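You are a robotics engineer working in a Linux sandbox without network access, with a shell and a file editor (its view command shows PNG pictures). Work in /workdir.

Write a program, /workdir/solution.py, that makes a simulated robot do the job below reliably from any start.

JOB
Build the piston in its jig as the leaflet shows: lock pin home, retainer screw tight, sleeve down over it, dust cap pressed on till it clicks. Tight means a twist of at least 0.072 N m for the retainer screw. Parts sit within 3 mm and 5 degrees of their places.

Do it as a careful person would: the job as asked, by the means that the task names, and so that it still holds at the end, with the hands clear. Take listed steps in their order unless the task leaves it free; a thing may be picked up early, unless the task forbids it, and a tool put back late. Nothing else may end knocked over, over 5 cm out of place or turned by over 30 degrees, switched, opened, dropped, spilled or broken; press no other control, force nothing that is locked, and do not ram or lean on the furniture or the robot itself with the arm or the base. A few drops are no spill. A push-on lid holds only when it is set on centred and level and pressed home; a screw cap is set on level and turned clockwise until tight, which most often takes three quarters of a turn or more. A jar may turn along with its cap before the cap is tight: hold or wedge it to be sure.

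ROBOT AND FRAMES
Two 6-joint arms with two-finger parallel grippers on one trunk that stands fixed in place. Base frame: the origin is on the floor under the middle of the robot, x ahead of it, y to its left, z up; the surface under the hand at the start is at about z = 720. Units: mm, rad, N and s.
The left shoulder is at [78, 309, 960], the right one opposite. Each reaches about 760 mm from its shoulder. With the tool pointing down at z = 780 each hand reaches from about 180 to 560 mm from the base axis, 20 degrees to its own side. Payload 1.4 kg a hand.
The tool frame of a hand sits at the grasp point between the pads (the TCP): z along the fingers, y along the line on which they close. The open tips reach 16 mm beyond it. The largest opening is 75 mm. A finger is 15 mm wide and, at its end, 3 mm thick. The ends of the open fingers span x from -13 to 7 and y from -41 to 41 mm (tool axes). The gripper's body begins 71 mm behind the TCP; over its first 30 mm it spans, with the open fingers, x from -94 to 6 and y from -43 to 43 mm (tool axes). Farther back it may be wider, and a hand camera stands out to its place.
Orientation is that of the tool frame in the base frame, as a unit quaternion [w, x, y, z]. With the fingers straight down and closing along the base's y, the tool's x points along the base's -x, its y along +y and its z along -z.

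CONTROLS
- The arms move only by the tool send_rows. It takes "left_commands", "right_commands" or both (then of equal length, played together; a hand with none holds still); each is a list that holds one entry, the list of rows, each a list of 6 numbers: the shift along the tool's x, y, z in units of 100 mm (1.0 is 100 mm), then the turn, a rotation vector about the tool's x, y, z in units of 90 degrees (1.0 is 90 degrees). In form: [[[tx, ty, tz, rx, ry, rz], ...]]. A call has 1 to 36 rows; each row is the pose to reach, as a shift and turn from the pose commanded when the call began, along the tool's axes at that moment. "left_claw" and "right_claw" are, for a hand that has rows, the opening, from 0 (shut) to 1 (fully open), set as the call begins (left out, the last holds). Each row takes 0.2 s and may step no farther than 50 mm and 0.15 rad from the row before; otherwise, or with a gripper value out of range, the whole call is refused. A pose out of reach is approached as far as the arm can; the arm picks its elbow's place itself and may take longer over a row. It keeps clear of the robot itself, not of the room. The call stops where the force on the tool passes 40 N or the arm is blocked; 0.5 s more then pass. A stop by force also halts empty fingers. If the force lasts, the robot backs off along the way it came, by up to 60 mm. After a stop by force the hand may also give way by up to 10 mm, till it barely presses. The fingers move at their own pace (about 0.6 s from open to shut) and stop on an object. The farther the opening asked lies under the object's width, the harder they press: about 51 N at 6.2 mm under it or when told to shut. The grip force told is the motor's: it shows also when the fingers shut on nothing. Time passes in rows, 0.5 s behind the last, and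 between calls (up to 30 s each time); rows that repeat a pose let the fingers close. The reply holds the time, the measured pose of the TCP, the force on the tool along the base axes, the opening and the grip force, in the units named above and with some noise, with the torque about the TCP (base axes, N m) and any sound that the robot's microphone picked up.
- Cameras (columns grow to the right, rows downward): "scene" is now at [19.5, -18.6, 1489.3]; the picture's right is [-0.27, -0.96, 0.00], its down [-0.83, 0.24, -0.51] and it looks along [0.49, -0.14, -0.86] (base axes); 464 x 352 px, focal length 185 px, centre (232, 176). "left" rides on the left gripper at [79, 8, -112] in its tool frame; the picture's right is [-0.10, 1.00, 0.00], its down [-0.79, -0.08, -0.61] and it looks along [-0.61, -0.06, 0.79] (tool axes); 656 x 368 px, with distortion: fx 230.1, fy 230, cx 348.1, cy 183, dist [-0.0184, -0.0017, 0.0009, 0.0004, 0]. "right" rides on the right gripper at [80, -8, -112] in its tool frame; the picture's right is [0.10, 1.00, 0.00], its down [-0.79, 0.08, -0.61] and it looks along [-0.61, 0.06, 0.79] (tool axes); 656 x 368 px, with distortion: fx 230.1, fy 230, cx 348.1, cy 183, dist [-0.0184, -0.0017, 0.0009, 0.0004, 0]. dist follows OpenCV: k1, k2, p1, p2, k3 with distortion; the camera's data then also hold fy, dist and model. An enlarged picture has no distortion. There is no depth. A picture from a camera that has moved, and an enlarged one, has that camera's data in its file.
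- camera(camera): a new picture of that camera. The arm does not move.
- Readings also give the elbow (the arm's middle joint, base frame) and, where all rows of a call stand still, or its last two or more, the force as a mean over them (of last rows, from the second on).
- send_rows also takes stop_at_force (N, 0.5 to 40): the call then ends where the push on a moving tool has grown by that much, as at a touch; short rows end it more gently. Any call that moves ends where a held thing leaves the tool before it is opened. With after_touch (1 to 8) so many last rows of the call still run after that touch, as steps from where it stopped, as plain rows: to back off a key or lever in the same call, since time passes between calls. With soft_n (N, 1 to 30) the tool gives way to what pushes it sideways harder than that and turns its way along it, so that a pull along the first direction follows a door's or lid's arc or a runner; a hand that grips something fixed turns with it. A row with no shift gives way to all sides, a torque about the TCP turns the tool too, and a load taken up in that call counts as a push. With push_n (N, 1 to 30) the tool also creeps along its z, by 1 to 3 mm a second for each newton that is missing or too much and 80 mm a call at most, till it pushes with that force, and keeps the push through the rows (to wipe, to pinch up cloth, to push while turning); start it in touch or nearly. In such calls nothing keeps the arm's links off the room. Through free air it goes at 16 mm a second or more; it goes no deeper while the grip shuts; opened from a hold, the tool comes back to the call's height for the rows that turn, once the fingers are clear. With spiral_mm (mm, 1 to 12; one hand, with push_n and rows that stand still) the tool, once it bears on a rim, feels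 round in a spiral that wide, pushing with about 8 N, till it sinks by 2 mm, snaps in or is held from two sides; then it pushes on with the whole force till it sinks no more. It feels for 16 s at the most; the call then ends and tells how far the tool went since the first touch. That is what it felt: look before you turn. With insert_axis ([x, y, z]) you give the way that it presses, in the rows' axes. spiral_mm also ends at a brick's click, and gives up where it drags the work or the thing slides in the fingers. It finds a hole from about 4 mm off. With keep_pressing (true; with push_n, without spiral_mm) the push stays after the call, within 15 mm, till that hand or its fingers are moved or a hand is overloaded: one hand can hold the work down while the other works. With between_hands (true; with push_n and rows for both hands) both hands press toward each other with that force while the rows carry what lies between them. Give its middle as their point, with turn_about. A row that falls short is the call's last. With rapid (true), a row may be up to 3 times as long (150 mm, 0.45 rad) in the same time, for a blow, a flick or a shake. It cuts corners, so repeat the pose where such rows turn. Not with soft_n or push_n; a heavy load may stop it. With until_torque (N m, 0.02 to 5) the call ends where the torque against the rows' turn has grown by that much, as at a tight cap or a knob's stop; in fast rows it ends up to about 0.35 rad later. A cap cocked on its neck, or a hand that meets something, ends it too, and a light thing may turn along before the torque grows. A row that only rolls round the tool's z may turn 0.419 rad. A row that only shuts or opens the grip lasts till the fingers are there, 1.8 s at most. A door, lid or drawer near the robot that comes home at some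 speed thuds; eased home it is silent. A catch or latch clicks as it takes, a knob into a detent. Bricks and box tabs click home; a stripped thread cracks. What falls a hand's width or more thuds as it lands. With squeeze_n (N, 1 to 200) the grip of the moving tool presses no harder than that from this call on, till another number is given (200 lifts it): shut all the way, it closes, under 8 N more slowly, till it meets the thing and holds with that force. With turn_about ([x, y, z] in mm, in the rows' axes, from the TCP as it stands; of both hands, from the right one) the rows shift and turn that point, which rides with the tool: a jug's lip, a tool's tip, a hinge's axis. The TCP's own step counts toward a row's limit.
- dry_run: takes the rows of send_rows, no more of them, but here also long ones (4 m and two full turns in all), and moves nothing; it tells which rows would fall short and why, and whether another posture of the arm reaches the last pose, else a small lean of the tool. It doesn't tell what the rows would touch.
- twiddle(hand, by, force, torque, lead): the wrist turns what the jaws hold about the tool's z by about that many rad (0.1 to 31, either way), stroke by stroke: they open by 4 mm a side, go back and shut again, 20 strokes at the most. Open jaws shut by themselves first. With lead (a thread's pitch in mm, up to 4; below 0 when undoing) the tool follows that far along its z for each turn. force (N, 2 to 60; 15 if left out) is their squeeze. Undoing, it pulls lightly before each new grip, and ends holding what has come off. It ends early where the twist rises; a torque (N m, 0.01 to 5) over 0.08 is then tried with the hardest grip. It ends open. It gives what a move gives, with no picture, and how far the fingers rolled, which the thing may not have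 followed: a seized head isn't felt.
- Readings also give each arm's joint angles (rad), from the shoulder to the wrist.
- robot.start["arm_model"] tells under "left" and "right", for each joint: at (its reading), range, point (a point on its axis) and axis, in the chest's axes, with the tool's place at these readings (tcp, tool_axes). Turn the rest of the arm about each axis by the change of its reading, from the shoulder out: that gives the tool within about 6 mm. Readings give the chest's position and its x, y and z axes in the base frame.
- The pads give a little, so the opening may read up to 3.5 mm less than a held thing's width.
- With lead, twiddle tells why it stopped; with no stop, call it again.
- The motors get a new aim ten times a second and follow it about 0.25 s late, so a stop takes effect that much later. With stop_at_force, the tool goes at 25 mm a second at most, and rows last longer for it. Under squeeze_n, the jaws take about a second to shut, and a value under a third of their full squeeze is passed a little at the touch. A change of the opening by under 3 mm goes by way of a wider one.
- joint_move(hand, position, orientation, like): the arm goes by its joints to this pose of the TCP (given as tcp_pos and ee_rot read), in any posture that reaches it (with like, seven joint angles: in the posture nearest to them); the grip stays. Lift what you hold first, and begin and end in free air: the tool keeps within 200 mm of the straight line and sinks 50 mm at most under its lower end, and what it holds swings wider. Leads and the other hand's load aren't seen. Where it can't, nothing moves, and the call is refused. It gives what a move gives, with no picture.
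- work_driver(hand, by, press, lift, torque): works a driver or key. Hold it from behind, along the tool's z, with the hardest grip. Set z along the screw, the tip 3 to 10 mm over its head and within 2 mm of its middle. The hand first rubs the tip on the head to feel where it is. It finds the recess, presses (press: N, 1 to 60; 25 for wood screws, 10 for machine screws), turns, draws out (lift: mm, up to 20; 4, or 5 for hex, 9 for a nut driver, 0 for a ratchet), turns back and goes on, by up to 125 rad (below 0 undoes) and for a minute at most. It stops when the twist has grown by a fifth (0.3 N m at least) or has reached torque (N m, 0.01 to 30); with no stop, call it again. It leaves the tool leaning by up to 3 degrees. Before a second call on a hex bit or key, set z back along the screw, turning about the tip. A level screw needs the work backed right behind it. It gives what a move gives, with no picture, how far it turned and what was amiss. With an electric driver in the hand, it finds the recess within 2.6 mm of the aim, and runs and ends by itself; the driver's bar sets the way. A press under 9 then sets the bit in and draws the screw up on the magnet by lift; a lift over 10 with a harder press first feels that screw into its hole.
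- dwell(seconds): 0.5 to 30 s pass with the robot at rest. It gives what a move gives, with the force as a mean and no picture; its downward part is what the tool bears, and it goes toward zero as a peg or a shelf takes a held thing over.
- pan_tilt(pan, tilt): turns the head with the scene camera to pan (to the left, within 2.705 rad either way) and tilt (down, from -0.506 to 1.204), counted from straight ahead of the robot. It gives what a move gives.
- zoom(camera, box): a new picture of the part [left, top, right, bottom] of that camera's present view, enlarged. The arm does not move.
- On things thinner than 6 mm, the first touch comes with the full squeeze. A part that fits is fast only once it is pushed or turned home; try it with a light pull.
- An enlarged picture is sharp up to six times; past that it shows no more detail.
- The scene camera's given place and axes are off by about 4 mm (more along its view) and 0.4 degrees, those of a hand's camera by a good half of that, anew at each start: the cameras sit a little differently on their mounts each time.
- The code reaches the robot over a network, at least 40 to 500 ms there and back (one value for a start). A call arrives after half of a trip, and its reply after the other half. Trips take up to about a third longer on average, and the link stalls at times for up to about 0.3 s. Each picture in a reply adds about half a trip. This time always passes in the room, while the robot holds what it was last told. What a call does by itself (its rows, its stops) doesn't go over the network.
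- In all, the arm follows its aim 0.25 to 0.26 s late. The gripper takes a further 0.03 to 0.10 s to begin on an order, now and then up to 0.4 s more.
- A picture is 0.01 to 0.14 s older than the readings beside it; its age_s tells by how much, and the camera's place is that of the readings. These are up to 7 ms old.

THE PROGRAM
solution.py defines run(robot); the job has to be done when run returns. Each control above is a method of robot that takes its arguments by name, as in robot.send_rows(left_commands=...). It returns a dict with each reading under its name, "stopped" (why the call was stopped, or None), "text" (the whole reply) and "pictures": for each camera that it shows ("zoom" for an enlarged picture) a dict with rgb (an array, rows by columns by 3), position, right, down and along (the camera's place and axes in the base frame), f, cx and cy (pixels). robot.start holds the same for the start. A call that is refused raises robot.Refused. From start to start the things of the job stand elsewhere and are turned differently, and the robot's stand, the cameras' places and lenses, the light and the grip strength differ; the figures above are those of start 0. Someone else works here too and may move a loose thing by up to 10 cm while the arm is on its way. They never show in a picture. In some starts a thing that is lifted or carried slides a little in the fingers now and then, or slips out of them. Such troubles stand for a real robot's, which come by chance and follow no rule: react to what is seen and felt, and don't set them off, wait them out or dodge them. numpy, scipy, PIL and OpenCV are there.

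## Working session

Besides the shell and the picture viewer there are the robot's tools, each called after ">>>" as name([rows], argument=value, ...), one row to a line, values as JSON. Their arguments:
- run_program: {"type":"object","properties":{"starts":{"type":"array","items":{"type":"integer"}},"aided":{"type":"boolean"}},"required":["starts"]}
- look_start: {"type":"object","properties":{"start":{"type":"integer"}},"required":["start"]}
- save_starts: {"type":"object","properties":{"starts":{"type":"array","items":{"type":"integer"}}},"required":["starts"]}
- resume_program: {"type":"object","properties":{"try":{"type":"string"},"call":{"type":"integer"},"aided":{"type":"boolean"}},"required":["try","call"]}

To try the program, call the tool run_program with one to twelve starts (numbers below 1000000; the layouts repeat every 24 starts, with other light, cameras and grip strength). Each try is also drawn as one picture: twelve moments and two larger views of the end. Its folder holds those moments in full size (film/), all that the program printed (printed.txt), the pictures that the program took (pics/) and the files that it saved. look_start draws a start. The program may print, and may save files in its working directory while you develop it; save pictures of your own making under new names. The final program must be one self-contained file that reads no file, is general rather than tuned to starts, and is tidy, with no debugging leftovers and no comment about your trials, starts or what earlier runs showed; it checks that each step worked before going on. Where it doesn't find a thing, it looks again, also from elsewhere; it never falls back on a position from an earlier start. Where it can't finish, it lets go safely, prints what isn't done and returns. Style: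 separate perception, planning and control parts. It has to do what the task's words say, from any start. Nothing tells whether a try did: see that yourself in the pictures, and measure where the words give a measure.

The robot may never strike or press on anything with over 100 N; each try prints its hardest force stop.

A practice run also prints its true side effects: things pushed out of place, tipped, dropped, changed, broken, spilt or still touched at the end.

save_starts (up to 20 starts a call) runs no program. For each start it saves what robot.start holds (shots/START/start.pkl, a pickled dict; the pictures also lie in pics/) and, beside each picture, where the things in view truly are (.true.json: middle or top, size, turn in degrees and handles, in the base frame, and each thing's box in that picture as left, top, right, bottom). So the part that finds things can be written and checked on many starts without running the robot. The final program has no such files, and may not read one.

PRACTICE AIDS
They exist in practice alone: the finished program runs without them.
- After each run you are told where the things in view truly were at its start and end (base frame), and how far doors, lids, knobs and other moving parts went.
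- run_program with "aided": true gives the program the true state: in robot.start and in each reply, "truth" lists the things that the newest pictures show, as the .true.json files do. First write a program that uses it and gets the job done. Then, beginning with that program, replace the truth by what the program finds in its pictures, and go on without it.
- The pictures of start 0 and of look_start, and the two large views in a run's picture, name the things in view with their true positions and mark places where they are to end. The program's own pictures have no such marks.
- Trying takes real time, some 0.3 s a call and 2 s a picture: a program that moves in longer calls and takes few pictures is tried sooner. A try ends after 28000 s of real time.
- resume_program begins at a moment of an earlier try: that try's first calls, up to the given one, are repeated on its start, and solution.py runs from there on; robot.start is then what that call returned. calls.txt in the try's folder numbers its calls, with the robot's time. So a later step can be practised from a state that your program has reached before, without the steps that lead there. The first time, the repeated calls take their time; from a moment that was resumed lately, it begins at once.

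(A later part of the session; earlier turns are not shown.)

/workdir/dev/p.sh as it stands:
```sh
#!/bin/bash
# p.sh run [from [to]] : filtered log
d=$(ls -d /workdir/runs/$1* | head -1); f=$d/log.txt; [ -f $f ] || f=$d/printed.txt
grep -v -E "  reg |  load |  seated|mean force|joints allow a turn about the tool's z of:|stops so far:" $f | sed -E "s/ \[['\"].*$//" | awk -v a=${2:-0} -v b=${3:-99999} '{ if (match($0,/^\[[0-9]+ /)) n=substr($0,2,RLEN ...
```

>>> run_program(starts=[131,121,128,123])

```text
start 131: the program ran to its end; ended at 1642 s after 825 calls; force stops 0; side effects: none; picture: runs/041_start131/film.png
truly, at the start (base frame, mm): piston rod middle [577.0, 287.0, 741.0], turned 178.0 degrees; lock pin middle [588.0, -103.0, 729.0], turned 20.0 degrees; cup seal middle [438.0, -317.0, 745.0], turned -54.0 degrees; cup retainer middle [485.0, -382.0, 745.0], turned -54.0 degrees; flanged sleeve middle [541.0, 208.0, 746.0], turned -81.0 degrees; retainer screw middle [484.0, -209.0, 728.0], turned -90.0 degrees; dust cap middle [361.0, 222.0, 730.0], turned 54.0 degrees; white seal board middle [453.0, -338.0, 733.0], turned -54.0 degrees; electric cross screwdriver middle [599.0, -350.0, 879.0], turned -90.0 degrees; way bar (green end pushed in: it drives in; red: o middle [594.0, -350.0, 828.0], slid to 5.0 (shut -5.0, open 5.0); electric cross screwdriver shaft middle [600.0, -350.0, 775.0], turned to -0.0 degrees (shut 0.0, open 360.0)
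truly, at the end (base frame, mm): lock pin middle [505.0, -100.0, 753.0], turned -90.0 degrees; cup seal middle [520.0, -100.0, 810.0], turned -38.0 degrees; flanged sleeve middle [519.0, -100.0, 804.0], turned -134.0 degrees; retainer screw middle [520.0, -100.0, 813.0], turned -151.0 degrees; dust cap middle [519.0, -100.0, 835.0], turned 16.0 degrees; white seal board middle [453.0, -338.0, 733.0], turned -54.0 degrees; electric cross screwdriver middle [599.0, -350.0, 879.0], turned -90.0 degrees; way bar (green end pushed in: it drives in; red: o middle [594.0, -350.0, 828.0], slid to 5.0 (shut -5.0, open 5.0); electric cross screwdriver shaft middle [600.0, -350.0, 775.0], turned to -0.0 degrees (shut 0.0, open 360.0)
truly, parts that move: way bar (green end pushed in: it drives in; red: o slides from -5 (shut) to 5 (open) mm: 5 at the start, 5 to 5 on the way, 5 at the end; electric cross screwdriver shaft turns from 0 (shut) to 360 (open) degrees: -0 at the start, -0 to -0 on the way, -0 at the end
[66] rod: the rod slipped out of the fingers
[825] MOUNTED ['jig', 'rod', 'pin', 'seal', 'retainer', 'screw', 'sleeve', 'cap'] t 1642

start 121: the program ran to its end; ended at 1234 s after 460 calls; force stops 0; side effects: none; picture: runs/041_start121/film.png
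truly, at the start (base frame, mm): piston rod middle [454.0, -198.0, 736.0], turned 14.0 degrees; lock pin middle [430.0, -258.0, 729.0], turned 67.0 degrees; cup seal middle [465.0, -397.0, 745.0], turned -69.0 degrees; cup retainer middle [493.0, -472.0, 745.0], turned -69.0 degrees; flanged sleeve middle [462.0, 113.0, 746.0], turned -157.0 degrees; dust cap middle [430.0, -25.0, 730.0], turned 72.0 degrees; white seal board middle [474.0, -420.0, 733.0], turned -69.0 degrees; electric cross screwdriver middle [649.0, -450.0, 879.0], turned -90.0 degrees; piston fork middle [630.0, 0.0, 758.0], turned -90.0 degrees; way bar (green end pushed in: it drives in; red: o middle [644.0, -450.0, 828.0], slid to 5.0 (shut -5.0, open 5.0)
truly, at the end (base frame, mm): piston rod middle [334.0, -127.0, 736.0], turned 122.0 degrees; lock pin middle [297.0, -12.0, 729.0], turned -36.0 degrees; cup seal middle [465.0, -397.0, 745.0], turned -69.0 degrees; cup retainer middle [545.0, -472.0, 734.0], turned -98.0 degrees; flanged sleeve middle [457.0, 110.0, 746.0], turned -156.0 degrees; retainer screw middle [544.0, -334.0, 728.0], turned -112.0 degrees; dust cap middle [430.0, -25.0, 730.0], turned 72.0 degrees; white seal board middle [474.0, -420.0, 733.0], turned -69.0 degrees; electric cross screwdriver middle [649.0, -450.0, 879.0], turned -90.0 degrees; way bar (green end pushed in: it drives in; red: o middle [644.0, -450.0, 828.0], slid to 5.0 (shut -5.0, open 5.0)
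truly, parts that move: way bar (green end pushed in: it drives in; red: o slides from -5 (shut) to 5 (open) mm: 5 at the start, 5 to 5 on the way, 5 at the end; electric cross screwdriver shaft turns from 0 (shut) to 360 (open) degrees: -0 at the start, -0 to -0 on the way, -0 at the end

start 128: the program ran to its end; ended at 1889 s after 943 calls; force stops 0; side effects: none; picture: runs/041_start128/film.png
truly, at the start (base frame, mm): piston rod middle [411.0, -120.0, 741.0], turned 59.0 degrees; lock pin middle [279.0, 3.0, 729.0], turned -142.0 degrees; cup seal middle [491.0, -382.0, 745.0], turned -104.0 degrees; cup retainer middle [471.0, -460.0, 745.0], turned -104.0 degrees; flanged sleeve middle [607.0, -59.0, 746.0], turned -84.0 degrees; dust cap middle [344.0, 227.0, 730.0], turned 65.0 degrees; white seal board middle [484.0, -407.0, 733.0], turned -104.0 degrees; piston fork middle [580.0, 50.0, 758.0], turned -90.0 degrees; electric cross screwdriver middle [599.0, -400.0, 879.0], turned -90.0 degrees; way bar (green end pushed in: it drives in; red: o middle [594.0, -400.0, 828.0], slid to 5.0 (shut -5.0, open 5.0); electric cross screwdriver shaft middle [600.0, -400.0, 775.0], turned to -0.0 degrees (shut 0.0, open 360.0)
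truly, at the end (base frame, mm): piston rod middle [571.0, -200.0, 737.0], turned 145.0 degrees; lock pin middle [505.0, -151.0, 753.0], turned -90.0 degrees; cup seal middle [523.0, -156.0, 803.0], turned -47.0 degrees; cup retainer middle [471.0, -460.0, 745.0], turned -104.0 degrees; flanged sleeve middle [607.0, -59.0, 746.0], turned -84.0 degrees; dust cap middle [344.0, 227.0, 730.0], turned 65.0 degrees; white seal board middle [484.0, -407.0, 733.0], turned -104.0 degrees; electric cross screwdriver middle [599.0, -400.0, 879.0], turned -90.0 degrees; way bar (green end pushed in: it drives in; red: o middle [594.0, -400.0, 828.0], slid to 5.0 (shut -5.0, open 5.0); electric cross screwdriver shaft middle [600.0, -400.0, 775.0], turned to -0.0 degrees (shut 0.0, open 360.0)
truly, parts that move: way bar (green end pushed in: it drives in; red: o slides from -5 (shut) to 5 (open) mm: 5 at the start, 5 to 5 on the way, 5 at the end; electric cross screwdriver shaft turns from 0 (shut) to 360 (open) degrees: -0 at the start, -0 to -0 on the way, -0 at the end
[75] rod: something holds the left arm up
[92] rod: no hand can get at the rod
[280] pin: the pin has turned too far in the fingers
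[516] seal: the right arm cannot reach there
[941] FAILED seal the seal is not home after 8 tries
[943] MOUNTED ['jig', 'rod', 'pin'] t 1888

start 123: the program ran to its end; ended at 973 s after 438 calls; force stops 1, the hardest at 40 N; side effects: none; picture: runs/041_start123/film.png
truly, at the start (base frame, mm): piston rod middle [428.0, 29.0, 739.0], turned -142.0 degrees; lock pin middle [393.0, -13.0, 729.0], turned 160.0 degrees; cup seal middle [458.0, -172.0, 745.0], turned -82.0 degrees; cup retainer middle [469.0, -251.0, 745.0], turned -82.0 degrees; flanged sleeve middle [315.0, 54.0, 746.0], turned 95.0 degrees; retainer screw middle [298.0, -9.0, 728.0], turned -170.0 degrees; dust cap middle [627.0, 117.0, 730.0], turned -73.0 degrees; white seal board middle [461.0, -196.0, 733.0], turned -82.0 degrees; piston fork middle [580.0, 250.0, 758.0], turned -90.0 degrees; electric cross screwdriver middle [599.0, -200.0, 879.0], turned -90.0 degrees; way bar (green end pushed in: it drives in; red: o middle [594.0, -200.0, 828.0], slid to 5.0 (shut -5.0, open 5.0)
truly, at the end (base frame, mm): piston rod middle [419.0, 38.0, 736.0], turned -126.0 degrees; lock pin middle [428.0, 110.0, 729.0], turned -1.0 degrees; cup seal middle [458.0, -172.0, 745.0], turned -82.0 degrees; cup retainer middle [469.0, -251.0, 745.0], turned -82.0 degrees; flanged sleeve middle [343.0, 101.0, 749.0], turned 176.0 degrees; retainer screw middle [301.0, 19.0, 723.0], turned 151.0 degrees; dust cap middle [627.0, 117.0, 730.0], turned -73.0 degrees; white seal board middle [461.0, -196.0, 733.0], turned -82.0 degrees; electric cross screwdriver middle [599.0, -200.0, 879.0], turned -90.0 degrees
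truly, parts that move: way bar (green end pushed in: it drives in; red: o slides from -5 (shut) to 5 (open) mm: 5 at the start, 5 to 5 on the way, 5 at the end; electric cross screwdriver shaft turns from 0 (shut) to 360 (open) degrees: -0 at the start, -0 to -0 on the way, -0 at the end
```

```bash
cd /workdir; W=200 X="line_up|lean" dev/p.sh 041_start128 45 240
```

```text
[54 141s] choose rod left hold 0 seat cost 5.3 spare 17 skew 0 tilt -26 slope 0 | tilt 56 slope 0
[56 151s] examine rod left  0.42 at [ 406.69 -121.01  741.49] [0.51 0.85 0.11] moved [-0.18 -0.38  0.  ] turn [-1.45 -1.44 -1.79] dz 1.3 scores [0.42 0.46 0.22 0.28 0.3 ]
[57 157s] line l off [-3.34  1.77 -5.98] rot [ 0.31  0.8  -0.22]
[58 159s] line l off [ 3.14 -1.96  2.6 ] rot [-0.06 -0.11  0.29]
[59 159s] refine rod score 0.44 seen 1.00 moved [1.35 0.63 0.  ] turn [-0.99  0.69  0.1 ] dz -0.3
[60 162s] line l off [ 3.76 -3.37  6.59] rot [-0.65 -1.38 -0.22]
[61 164s] advance (-0.3,) off [ 0.36 -2.24 -0.48] rot [-0.17 -0.65 -0.3 ]
[62 166s] jaws l 0 -> 45.7
[63 168s] line l off [ -3.41   2.01 -10.36] rot [ 0.85  1.15 -0.  ]
[70 184s] measure rod tip [-3.16  6.71 69.14] axis [ 1.53 -0.87] spin -2.6
[71 195s] line l off [ -0.92   4.68 -15.98] rot [ 1.07  0.81 -0.43]
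[72 197s] line l off [ -0.99   4.38 -14.8 ] rot [ 1.03  0.74 -0.32]
[73 198s] line l off [ -1.35   4.16 -14.15] rot [ 1.14  0.37 -0.19]
[74 200s] line l off [ -0.82   5.47 -13.63] rot [1.26 0.34 0.  ]
rod: something holds the left arm up
[77 205s] jaws l 57.7 -> 57.6
[78 209s] line l off [-1.61  0.99 -3.67] rot [0.42 0.58 0.06]
[84 218s] inspect rod score 0.23 edges 0.31 worst 0.23 col 0.98 [-2.99 -1.4  -4.02 -0.31  1.16  0.04] misfit [-4.02  3.3   1.2 ]
[92 231s] choose rod left hold 0 seat cost inf spare 17 skew 0 tilt -131 slope 0 | tilt -129 slope 0
[92 231s] SWEEP rod None
rod: no hand can get at the rod
[98 248s] inspect rod score 0.23 edges 0.31 worst 0.30 col 0.92 [-0.26  0.24 -0.51  0.81  0.74  0.04] misfit [-0.51  0.35  1.1 ]
== checkpoint rod call 98 t 248 cpu 47
== real 308
[106 263s] choose pin right hold 0 seat cost 8.0 spare 18 skew 0 tilt 10 slope 9 | tilt 7 slope 0
[108 272s] examine pin right  0.41 at [273.83   5.32 729.52] [ 0.63 -0.77 -0.11] moved [-2.67  2.76  0.  ] turn [ 0.05  0.05 -0.19] dz -0.2 scores [0.41 0.41]
[109 276s] line r off [-0.51 -1.75  0.4 ] rot [ 0.19  0.3  -0.52]
[110 278s] line r off [2.3  0.56 0.4 ] rot [ 0.14 -0.06 -0.31]
[111 278s] refine pin score 0.38 seen 1.00 moved [-1.01 -1.2   0.  ] turn [ 0.06  0.14 -0.65] dz 0.4
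[112 280s] line r off [ 0.69 -1.83 -1.  ] rot [-0.01 -0.12 -0.19]
[113 282s] jaws r 0 -> 20.5
[114 285s] line r off [-0.74 -1.96 -4.49] rot [-0.66  0.68 -0.13]
[121 298s] measure pin tip [ -5.97   1.9  -71.31] axis [-7.13  0.09] spin 10.0
[122 306s] line r off [-2.41  0.18  0.19] rot [0.44 0.45 0.3 ]
[127 308s] measure pin tip [  1.2   -1.1  -60.55] axis [0.89 0.1 ] spin 9.9
[128 314s] advance (1.0,) off [-2.11  1.63  0.38] rot [ 0.46 -0.37  0.08]
[129 316s] advance (3.0,) off [-2.12  1.73  0.39] rot [ 0.46 -0.37  0.09]
[134 317s] measure pin tip [  0.43   0.84 -55.2 ] axis [0.11 0.16] spin 10.3
   [reply 146] stopped in row 14 (right hand): the arm was blocked; the commanded pose is now the measured one heard None False
[149 358s] feed None left 8.7
[154 359s] measure pin tip [  1.53  -0.31 -30.88] axis [ 1.62 -0.69] spin 9.5
   [reply 163] stopped in row 14 (right hand): the arm was blocked; the commanded pose is now the measured one heard None False
[166 395s] feed None left 8.6
[171 396s] measure pin tip [  1.12  -0.56 -30.83] axis [ 0.99 -0.3 ] spin 9.5
[175 406s] feed None left 2.3
[177 410s] line r off [-0.63 -0.25 -2.97] rot [-0.13  0.66 -0.45]
[181 410s] measure pin tip [  2.92   0.   -67.4 ] axis [-0.54 -0.23] spin 9.9
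[187 419s] measure pin tip [  0.51  -1.74 -61.18] axis [1.94 0.23] spin 9.0
[188 424s] advance (1.0,) off [-2.08  1.1   1.21] rot [-0.46  0.58  0.31]
[189 426s] advance (3.0,) off [-1.9   1.04  1.19] rot [-0.44  0.52  0.26]
   [reply 201] stopped in row 14 (right hand): the arm was blocked; the commanded pose is now the measured one heard None False
[204 464s] feed None left 8.8
[209 466s] measure pin tip [  1.5   -0.95 -30.79] axis [ 1.53 -0.91] spin 9.6
   [reply 218] stopped in row 14 (right hand): the arm was blocked; the commanded pose is now the measured one heard None False
[221 502s] feed None left 8.1
[226 503s] measure pin tip [  1.3   -0.78 -30.67] axis [ 0.81 -0.48] spin 9.6
   [reply 234] stopped in row 14 (right hand): the arm was blocked; the commanded pose is now the measured one heard None False
[237 536s] feed None left 8.6
```

View /workdir/runs/041_start128/film.png

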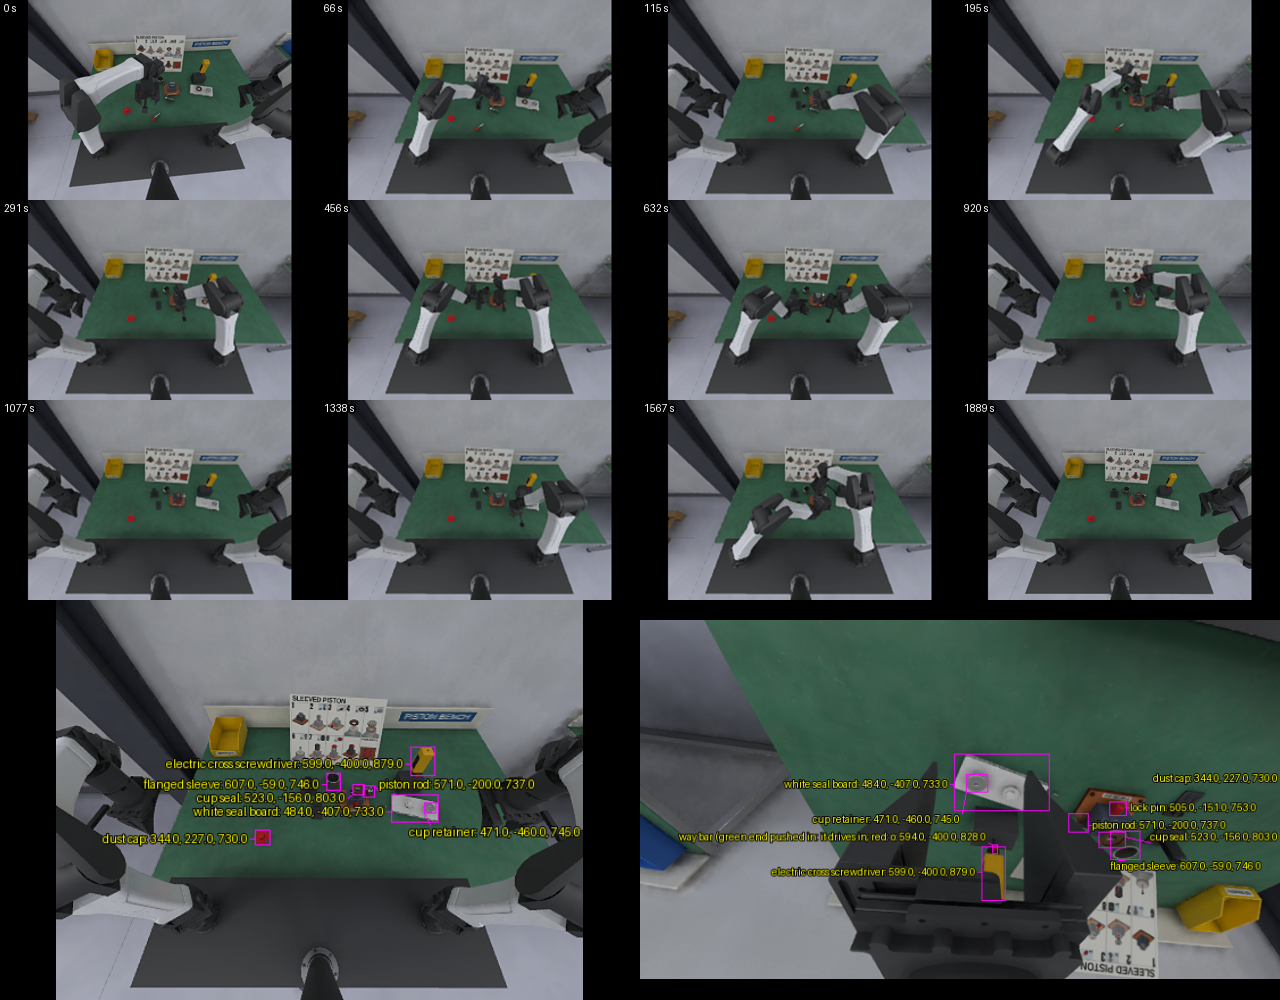

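```bash
cd /workdir/dev; ls ../runs/041_start128 ../runs/041_start128/v | head -60; python3 vw.py 041_start128 '*c70_*' '*c84_*' '*c98_*' -c 2 -s 0.95; sed -n 1,75p harness.py
```

```text
../runs/041_start128:
calls.txt
ck_pin.pkl
ck_rod.pkl
ck_woken.pkl
film
film.png
lag.txt
log.txt
pics
printed.txt
solution.py
v

../runs/041_start128/v:
001_c56_ex_rod_l.pkl
002_c59_rf_rod_l.pkl
003_c64_grip_rod_l.pkl
004_c70_me_rod_l.pkl
005_c70_me_rod_l.pkl
006_c70_me_rod_r.pkl
007_c70_me_rod_r.pkl
008_c84_done_rod_l.pkl
009_c84_done_rod_l.pkl
010_c84_done_rod_r.pkl
011_c84_done_rod_r.pkl
012_c98_done_rod_l.pkl
013_c98_done_rod_l.pkl
014_c98_done_rod_r.pkl
015_c98_done_rod_r.pkl
016_c108_ex_pin_r.pkl
017_c111_rf_pin_r.pkl
018_c115_grip_pin_r.pkl
019_c121_me_pin_r.pkl
020_c121_me_pin_r.pkl
021_c121_me_pin_l.pkl
022_c121_me_pin_l.pkl
023_c127_me_pin_r.pkl
024_c127_me_pin_r.pkl
025_c127_me_pin_l.pkl
026_c127_me_pin_l.pkl
027_c134_me_pin_r.pkl
028_c134_me_pin_r.pkl
029_c134_me_pin_l.pkl
030_c134_me_pin_l.pkl
031_c154_me_pin_r.pkl
032_c154_me_pin_r.pkl
033_c154_me_pin_l.pkl
034_c154_me_pin_l.pkl
035_c171_me_pin_r.pkl
036_c171_me_pin_r.pkl
037_c171_me_pin_l.pkl
038_c171_me_pin_l.pkl
039_c181_me_pin_r.pkl
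040_c181_me_pin_r.pkl
041_c181_me_pin_l.pkl
042_c181_me_pin_l.pkl
043_c187_me_pin_r.pkl
044_c187_me_pin_r.pkl
045_c187_me_pin_l.pkl
004_c70_me_rod_l.pkl 005_c70_me_rod_l.pkl 006_c70_me_rod_r.pkl 007_c70_me_rod_r.pkl 008_c84_done_rod_l.pkl 009_c84_done_rod_l.pkl 010_c84_done_rod_r.pkl 011_c84_done_rod_r.pkl 012_c98_done_rod_l.pkl 013_c98_done_rod_l.pkl 014_c98_done_rod_r.pkl 015_c98_done_rod_r.pkl # ---- dev harness ----
import pickle,os,time,traceback,re
from PIL import Image
np.set_printoptions(precision=2,suppress=True,linewidth=170)
CAP=3200
import builtins
LOGF=[None]
def print(*a,**k):
    k.pop('flush',None); k.pop('file',None)
    if LOGF[0] is None: return builtins.print(*a,**k)
    builtins.print(*a,file=LOGF[0],flush=True,**k)
    t=' '.join(str(x) for x in a)
    if re.match(r'(rod|pin|seal|retainer|screw|sleeve|cap): |FAILED|MOUNTED|TIME UP|While|Traceback',t): builtins.print('[%d]'%PX.n,t[:150],flush=True)
class TimeUp(BaseException): pass
class Proxy:
    def __init__(s,robot): s.r=robot; s.start=robot.start; s.n=0; s.Refused=robot.Refused; s.truth={}; s.clock=0
    def __getattr__(s,k):
        if k.startswith('__'): raise AttributeError(k)
        def f(**a):
            out=getattr(s.r,k)(**a); s.n+=1; s.clock=out.get('clock',s.clock); s.last=out
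            for t in out.get('truth') or []:
                o=s.truth.get(t['name']); s.truth[t['name']]=t
                if o and 'driver' in t['name'] and {k:v for k,v in o.items() if k!='box'}!={k:v for k,v in t.items() if k!='box'}: print('   [reply %d] DRIVER'%s.n,{k:v for k,v in t.items() if k!='box'})
            if out.get('stopped') or out.get('heard') or 'out of reach' in out.get('text',''): print('   [reply %d]'%s.n,str(out.get('stopped'))[:110],'heard',out.get('heard'),'out of reach' in out.get('text',''),flush=True)
            if s.clock>CAP: raise TimeUp()
            return out
        return f
def plain(o,memo):
    if isinstance(o,Proxy): return ('proxy',)
    if isinstance(o,View): return ('view',o.rgb,o.focal,o.centre+.5,o.pose)
    for n,k in KINDS.items():
        if o is k.shape: return ('shape',n)
    if isinstance(o,dict): return ('dict',{k:plain(v,memo) for k,v in o.items()})
    if isinstance(o,(list,tuple)): return ('list' if isinstance(o,list) else 'tuple',[plain(v,memo) for v in o])
    if type(o).__name__ in globals() and hasattr(o,'__dict__') and type(o).__name__!='Rotation':
        if id(o) in memo: return ('ref',id(o))
        memo[id(o)]=1; return ('obj',type(o).__name__,id(o),plain(vars(o),memo))
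    return ('raw',o)
def unplain(p,memo,proxy):
    k=p[0]
    if k=='proxy': return proxy
    if k=='view': return View(*p[1:])
    if k=='shape': return KINDS[p[1]].shape
    if k=='dict': return {a:unplain(b,memo,proxy) for a,b in p[1].items()}
    if k in('list','tuple'): return (list if k=='list' else tuple)(unplain(v,memo,proxy) for v in p[1])
    if k=='ref': return memo[p[1]]
    if k=='obj':
        o=memo[p[2]]=object.__new__(globals()[p[1]]); vars(o).update(unplain(p[3],memo,proxy)); return o
    return p[1]
def save(label,job):
    pickle.dump((PX.n,plain(job,{})),open('ck_%s.pkl'%label,'wb')); print('== checkpoint',label,'call',PX.n,'t %.0f cpu %.0f'%(PX.clock,time.process_time()))
def restore(path):
    PX.n,p=pickle.load(open(path,'rb')); return unplain(p,{},PX)
def proxy(robot):
    global PX; PX=Proxy(robot); return PX
NV=[0]
def keep(view,things,label):
    NV[0]+=1; os.makedirs('v',exist_ok=True)
    pickle.dump(dict(rgb=view.rgb,f=view.focal,c=view.centre+.5,pose=view.pose,screens=plain(view.screens,{}),things=plain(list(things),{})),open('v/%03d_c%d_%s.pkl'%(NV[0],PX.n,label),'wb'))
_Fit=Fit.__init__
def wrap_method(cls,name,after):
    f=getattr(cls,name)
    def g(*a,**k):
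        r=f(*a,**k); after(r,*a,**k); return r
    setattr(cls,name,g)
def sd(info):
    return np.sqrt(np.diag(np.linalg.inv(info+1e-6*np.eye(6))))*np.repeat([1,1/DEG],3)
def show(T): return untwist(T)*np.repeat([1,1/DEG],3)
def log(*a): print('[%d %.0fs]'%(PX.n,PX.clock),*a,flush=True)
def before_method(cls,name,before):
    f=getattr(cls,name)
    def g(*a,**k):
        before(*a,**k); return f(*a,**k)
    setattr(cls,name,g)
LOOKS=[]
```

View /tmp/a.png

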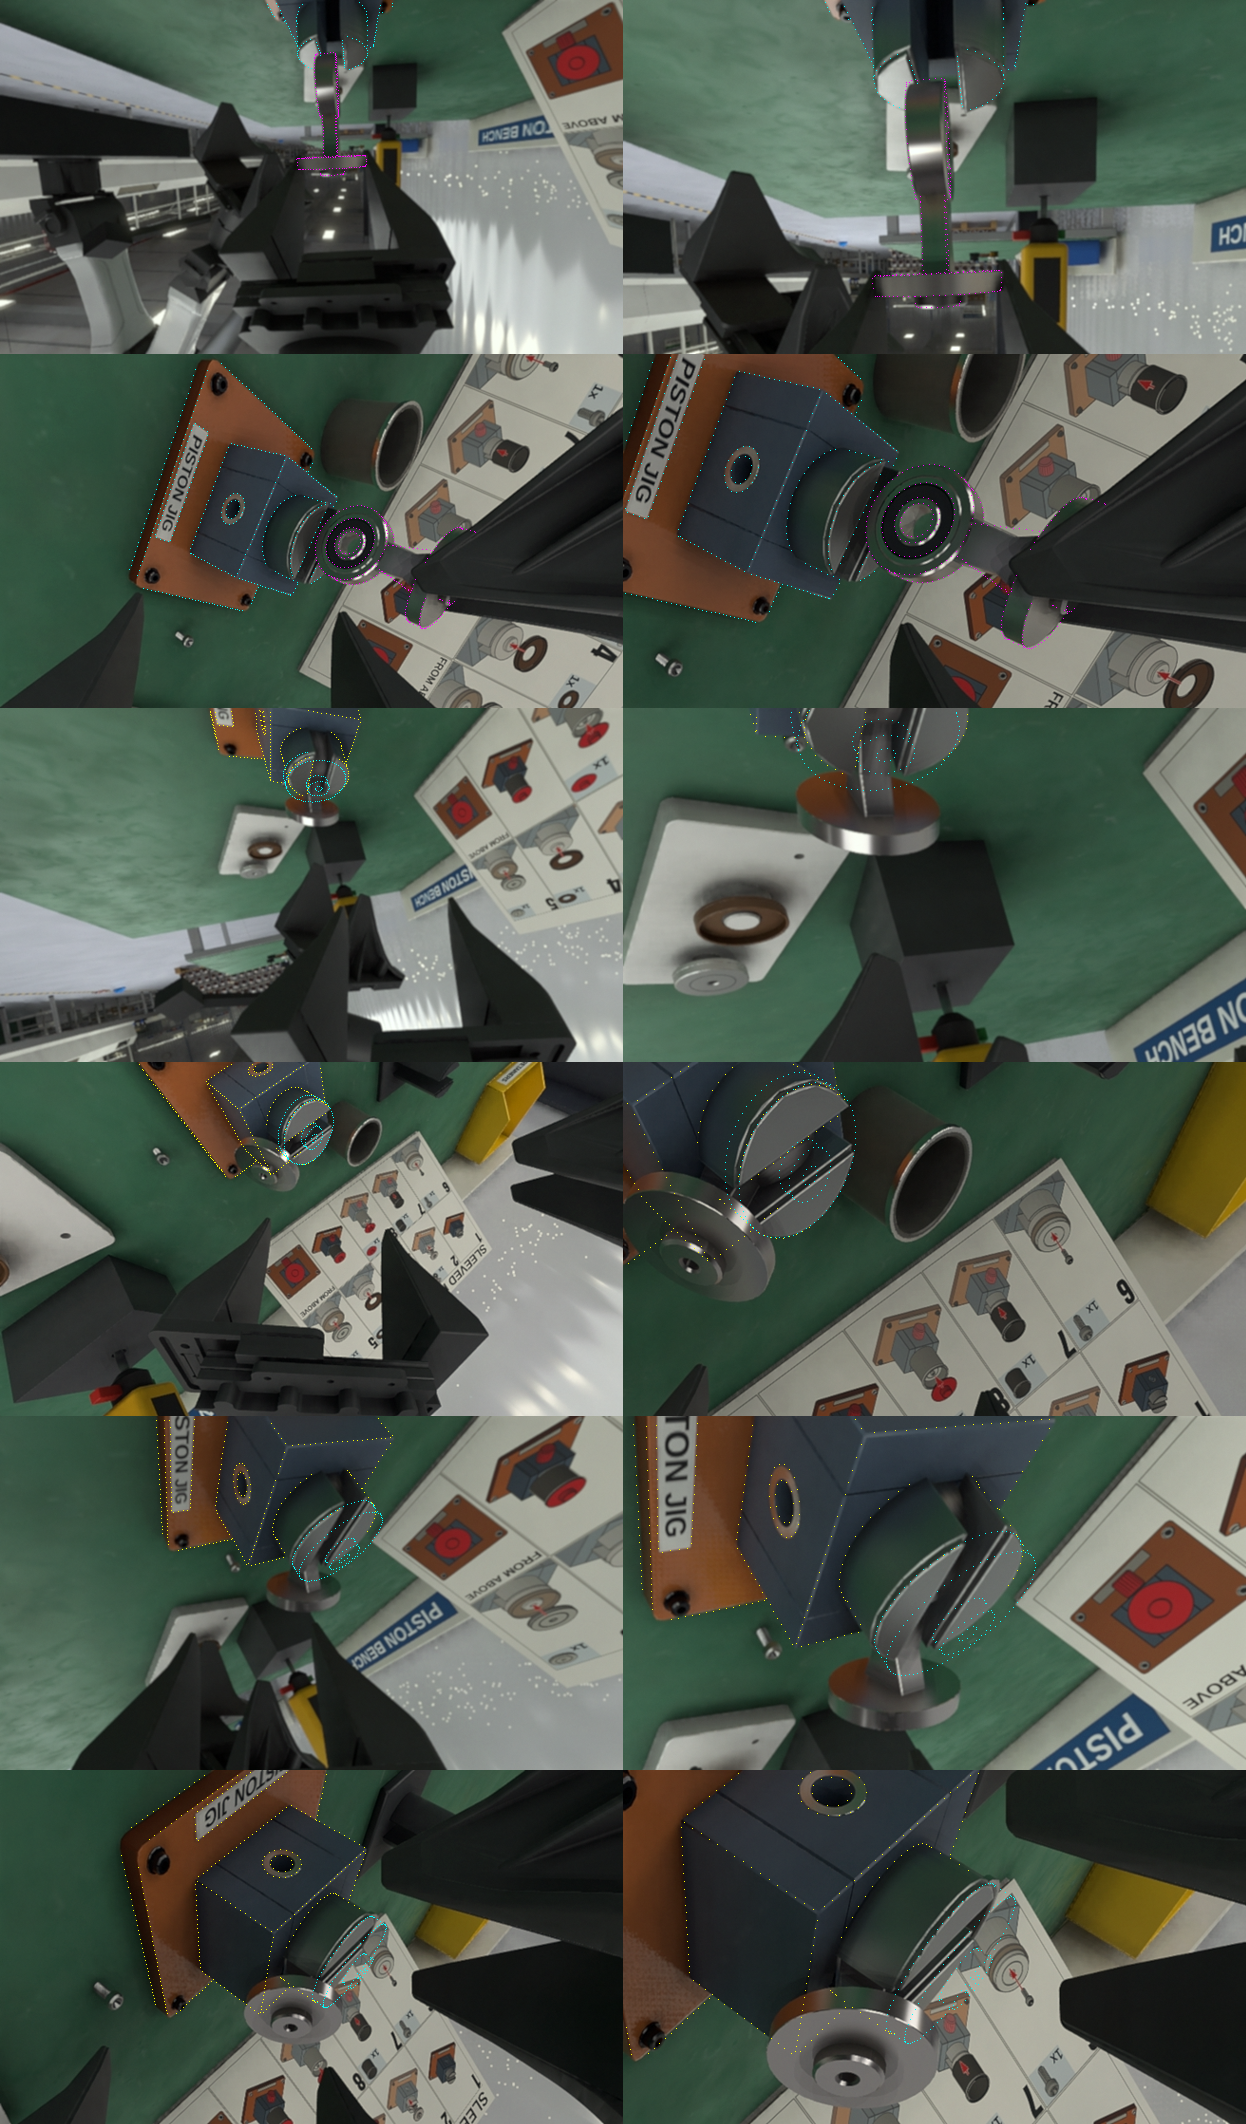

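```bash
cd /workdir; sed -n 75,175p dev/harness.py | cut -c1-330; grep -nE "^(5[5-9]|6[0-9]|7[0-9]) " runs/041_start128/lag.txt | cut -c1-260; grep -h "inspect" runs/041_start*/log.txt runs/03[0-3]*/log.txt 2>/dev/null | awk '{print $4,$6,$8,$10}' | sort | awk '{a[$1]=a[$1]" "$2"/"$4} END {for (k in a) print k, a[k]}'
```

```text
LOOKS=[]
def with_local(cls,name,var):
    import sys
    f=getattr(cls,name); code=f.__code__
    def g(*a,**k):
        got=[]
        def local(frame,event,arg):
            if event=='return': got.append(frame.f_locals.get(var))
            return local
        old=sys.gettrace(); sys.settrace(lambda fr,ev,arg: local if fr.f_code is code else None)
        try: f(*a,**k)
        finally: sys.settrace(old)
        return got[-1]
    setattr(cls,name,g)
def instrument(views=True):
    for n in ('register','refine','follow_stack','fit_at_seat'): with_local(Eyes,n,'fit')
    wrap_method(Eyes,'look',lambda v,e,arm,*a: LOOKS.append((v,arm.side)))
    def flush(e,names,label,last=4):
        if views:
            for v,side in LOOKS[-last:]:
                th=[(e.bench.shapes[n],e.bench.poses[n]) for n in names if n in e.bench.poses]+[(e.bench.shapes[a.load],a.tool@a.grip) for a in e.arms if a.load]
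                keep(v,th,label+'_'+side[0])
        LOOKS.clear()
    globals()['flush']=flush
    f0=Eyes.examine; s0=settle_on; SC=[]
    def so(*a,**k):
        r=s0(*a,**k); SC.append(round(r.score,2) if r else None); return r
    globals()['settle_on']=so
    def examine(e,arm,name,**a):
        T=e.bench.poses[name]; t=arm.tool; SC.clear(); r=f0(e,arm,name,**a); U=e.bench.poses[name]
        log('examine',name,arm.side,a or '',r and round(r.score,2),'at',e.bench.middle(name),U[:3,2],'moved',place(U,KINDS[name].middle)-place(T,KINDS[name].middle),'turn',rotation_vector(U[:3,:3]@T[:3,:3].T)/DEG,'dz %.1f'%(arm.tool-t)[2,3],'scores',np.array(SC))
        LOOKS[-1][0].pose=arm.camera; flush(e,[name],('st_' if a else 'ex_')+name,1); return r
    Eyes.examine=examine
    def ins(r,e,arms,part):
        log('inspect',part.name,'score %.2f edges %.2f worst %.2f col %.2f'%(r.score,r.edges,r.worst,r.colour),show(inv(e.bench.seat(part))@r.pose),'misfit',e.bench.misfit(part)*[1,1,1/DEG]); flush(e,['jig',part.name],'done_'+part.name)
    wrap_method(Eyes,'gauge_stack',lambda r,e,arms: flush(e,['retainer'],'gauge',1))
    r0=Eyes.refine
    def refine(e,arm,name):
        T=e.bench.poses[name]; t=arm.tool; r=r0(e,arm,name); U=e.bench.poses[name]
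        log('refine',name,'score %.2f seen %.2f'%(r.score,r.seen),'moved',place(U,KINDS[name].middle)-place(T,KINDS[name].middle),'turn',rotation_vector(U[:3,:3]@T[:3,:3].T)/DEG,'dz %.1f'%(arm.tool-t)[2,3])
        LOOKS[-1][0].pose=arm.camera; flush(e,[name],'rf_'+name,1); return r
    Eyes.refine=refine
    TW={}
    def tf(r,arm,p,ways):
        mz=(arm.moment+np.cross(-arm.tool[:3,:3]@p/1000,arm.force))[2]; TW.update(mz=mz,tw=-2*r-mz,w=arm.width,end=place(arm.tool,p))
    wrap_method(Arm,'twist_felt',tf)
    def tn(r,t,stroke):
        log('stroke',len(stroke),'met',r and round(r,3),*(['Mz %.3f tw %.3f w %.1f'%(TW['mz'],TW['tw'],TW['w']),'end',TW['end']-[*t.axis[:2],t.seat[2,3]]] if TW else []),'seat',t.seat[:2,3]-t.axis[:2]); TW.clear()
    wrap_method(Tightening,'turn',tn)
    wrap_method(Eyes,'likely_poses',lambda r,e,v,n: (log('likely',n,[place(T,KINDS[n].middle).round().tolist() for T in r[:5]]),keep(v,[(e.bench.shapes[n],T) for T in r[:3]],'likely_'+n)))
    wrap_method(Eyes,'pick_out',lambda r,e,v,n: PX.clock>20 and (log('pick_out',n,*([e.bench.middle(n).round(),e.bench.poses[n][:3,2]] if n in e.bench.poses else [None])),keep(v,[(e.bench.shapes[n],e.bench.poses[n])] if n in e.bench.poses else [],'search_'+n)))
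    wrap_method(Eyes,'survey',lambda r,e: log('survey',{n:e.bench.middle(n).round().tolist() for n in KINDS if n in e.bench.poses}))
    wrap_method(GraspPlanner,'choose_stroke',lambda r,g,*a: log('choose_stroke',r[0].side,len(r[1]),'tilt %d'%round(np.arccos(-r[1][0][2,2])/DEG)))
    wrap_method(Eyes,'fit_at_seat',lambda r,e,part,views: ins(r,e,None,part))
    wrap_method(GraspPlanner,'choose_push',lambda m,g,part,seat: log('push',m.arm.side,'cost %.1f'%m.cost,'z',(seat@m.grasp)[:3,2],'y',(seat@m.grasp)[:3,1],'lever',g.leverage((seat@m.grasp)[None],seat)))
    def fl(fit,e,arm,views,*a):
        log('  load',arm.load,len(views),'edges',np.array([Fit.judge(v,e.bench.shapes[arm.load],fit.pose)[0] for v in views]),'change',show(fit.pose@inv(arm.tool@arm.grip))[3:],place(fit.pose,PARTS[arm.load].tip)-place(arm.tool@arm.grip,PARTS[arm.load].tip),'w %.1f'%arm.width)
    wrap_method(Eyes,'fit_load',fl)
    wrap_method(Eyes,'follow_stack',lambda fit,e,name,views,*a,**k: fit and log('  seated',name,'edges',np.array([Fit.judge(v,e.bench.shapes[name],fit.pose)[0] for v in views]),'at',place(inv(e.bench.poses['jig']),fit.pose[:3,3]),'axis',(fit.pose[:3,2]@e.bench.poses['jig'][:3,:3])/DEG))
    wrap_method(Eyes,'register',lambda fit,e,arm,v: log('  reg',arm.side,'%.2f'%fit.edges,show(inv(e.bench.poses['jig'])@fit.pose)))
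    wrap_method(Eyes,'check_grip',lambda r,e,arm: flush(e,[],'grip_'+arm.load,1))
    def me(r,e,arm,obs,part):
        flush(e,['jig',part.on],'me_'+part.name); T=inv(e.bench.seat(part))@arm.tool@arm.grip
        log('measure',part.name,'tip',place(T,part.tip)-part.tip,'axis',T[:2,2]/DEG,'spin %.1f'%(bearing(T[:3,0])/DEG))
    wrap_method(Eyes,'measure',me)
    wrap_method(Arm,'line_up',lambda r,arm,T,p,way,gap,tol,*a: log('line_up',r,'lead',arm.lead_joint(p,way)[0],'miss',arm.miss(T,p,way,gap,tol)[0]))
    wrap_method(Arm,'advance',lambda r,arm,T,p,way,*a,**k: log('advance',a,'off',place(arm.tool,p)-place(T,p),'rot',rotation_vector(arm.tool[:3,:3]@T[:3,:3].T)/DEG))
    wrap_method(Arm,'line',lambda r,arm,T,*a,**k: log('line',arm.side[0],'off',(arm.tool-T)[:3,3],'rot',rotation_vector(arm.tool[:3,:3]@T[:3,:3].T)/DEG))
    wrap_method(Arm,'set_jaws',lambda r,arm,o,**k: log('jaws',arm.side[0],o,'->',arm.width))
    def ch(m,g,part):
        part=m.part; r=(m,m.seats); d=lambda T:'tilt %d slope %d'%(np.arccos(-T[2,2])/DEG*np.sign(-T[2,0]),abs(np.arcsin(T[2,1]))/DEG)
        log('choose',part.name,m.arm.side,'hold',part.holds.index(m.hold),'seat' if r[1] else 'TOPPLE' if m.topples else 'LAY','cost %.1f'%m.cost,'spare %d skew %d'%(m.opening-m.hold.width,m.skew/DEG),d(m.tool_on(g.bench.poses[part.name])),'|',d(m.goal@m.grasp))
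    wrap_method(GraspPlanner,'choose',ch)
    wrap_method(GraspPlanner,'choose_sweep',lambda r,g,part: log('SWEEP',part.name,*([r[0].side,'from',r[1][:3,3],'way',(r[2]-r[1])[:3,3],'z',r[1][:3,2]] if r else [None])))
    wrap_method(Arm,'lean',lambda r,arm,T,p,F,*a,**k: log('  lean F %.1f'%norm(F),'off',place(arm.tool,p)-place(T,p),'rot',rotation_vector(arm.tool[:3,:3]@T[:3,:3].T)/DEG,'read',arm.force))
    wrap_method(Arm,'feed',lambda r,arm,T,p,way,*a,**k: log('feed',r,'left %.1f'%arm.behind(T,p,way)))
    def nl(arm,goal,ways):
        import sys
        with open('lag.txt','a') as f: f.write(' '.join([arm.side,sys._getframe(2).f_code.co_name]+['%.5f'%x for x in np.r_[arm.q,arm.aim,ways,goal-arm.posture,arm.droop,arm.band,arm.poise]])+'\n')
    before_method(Arm,'note_lag',nl)
rod  0.23/0.23 0.23/0.30 0.39/0.46
cap  0.40/0.47 0.41/0.36
retainer  0.67/0.81
pin  0.36/0.37 0.36/0.33 0.37/0.37 0.37/0.41 0.37/0.42 0.37/0.45 0.38/0.45 0.38/0.43 0.44/0.52
seal  0.16/0.49 0.33/0.30 0.35/0.39 0.39/0.39 0.43/0.37 0.50/0.59 0.50/0.59 0.53/0.58 0.59/0.52
screw  0.64/0.65 0.64/0.71
sleeve  0.53/0.46
```

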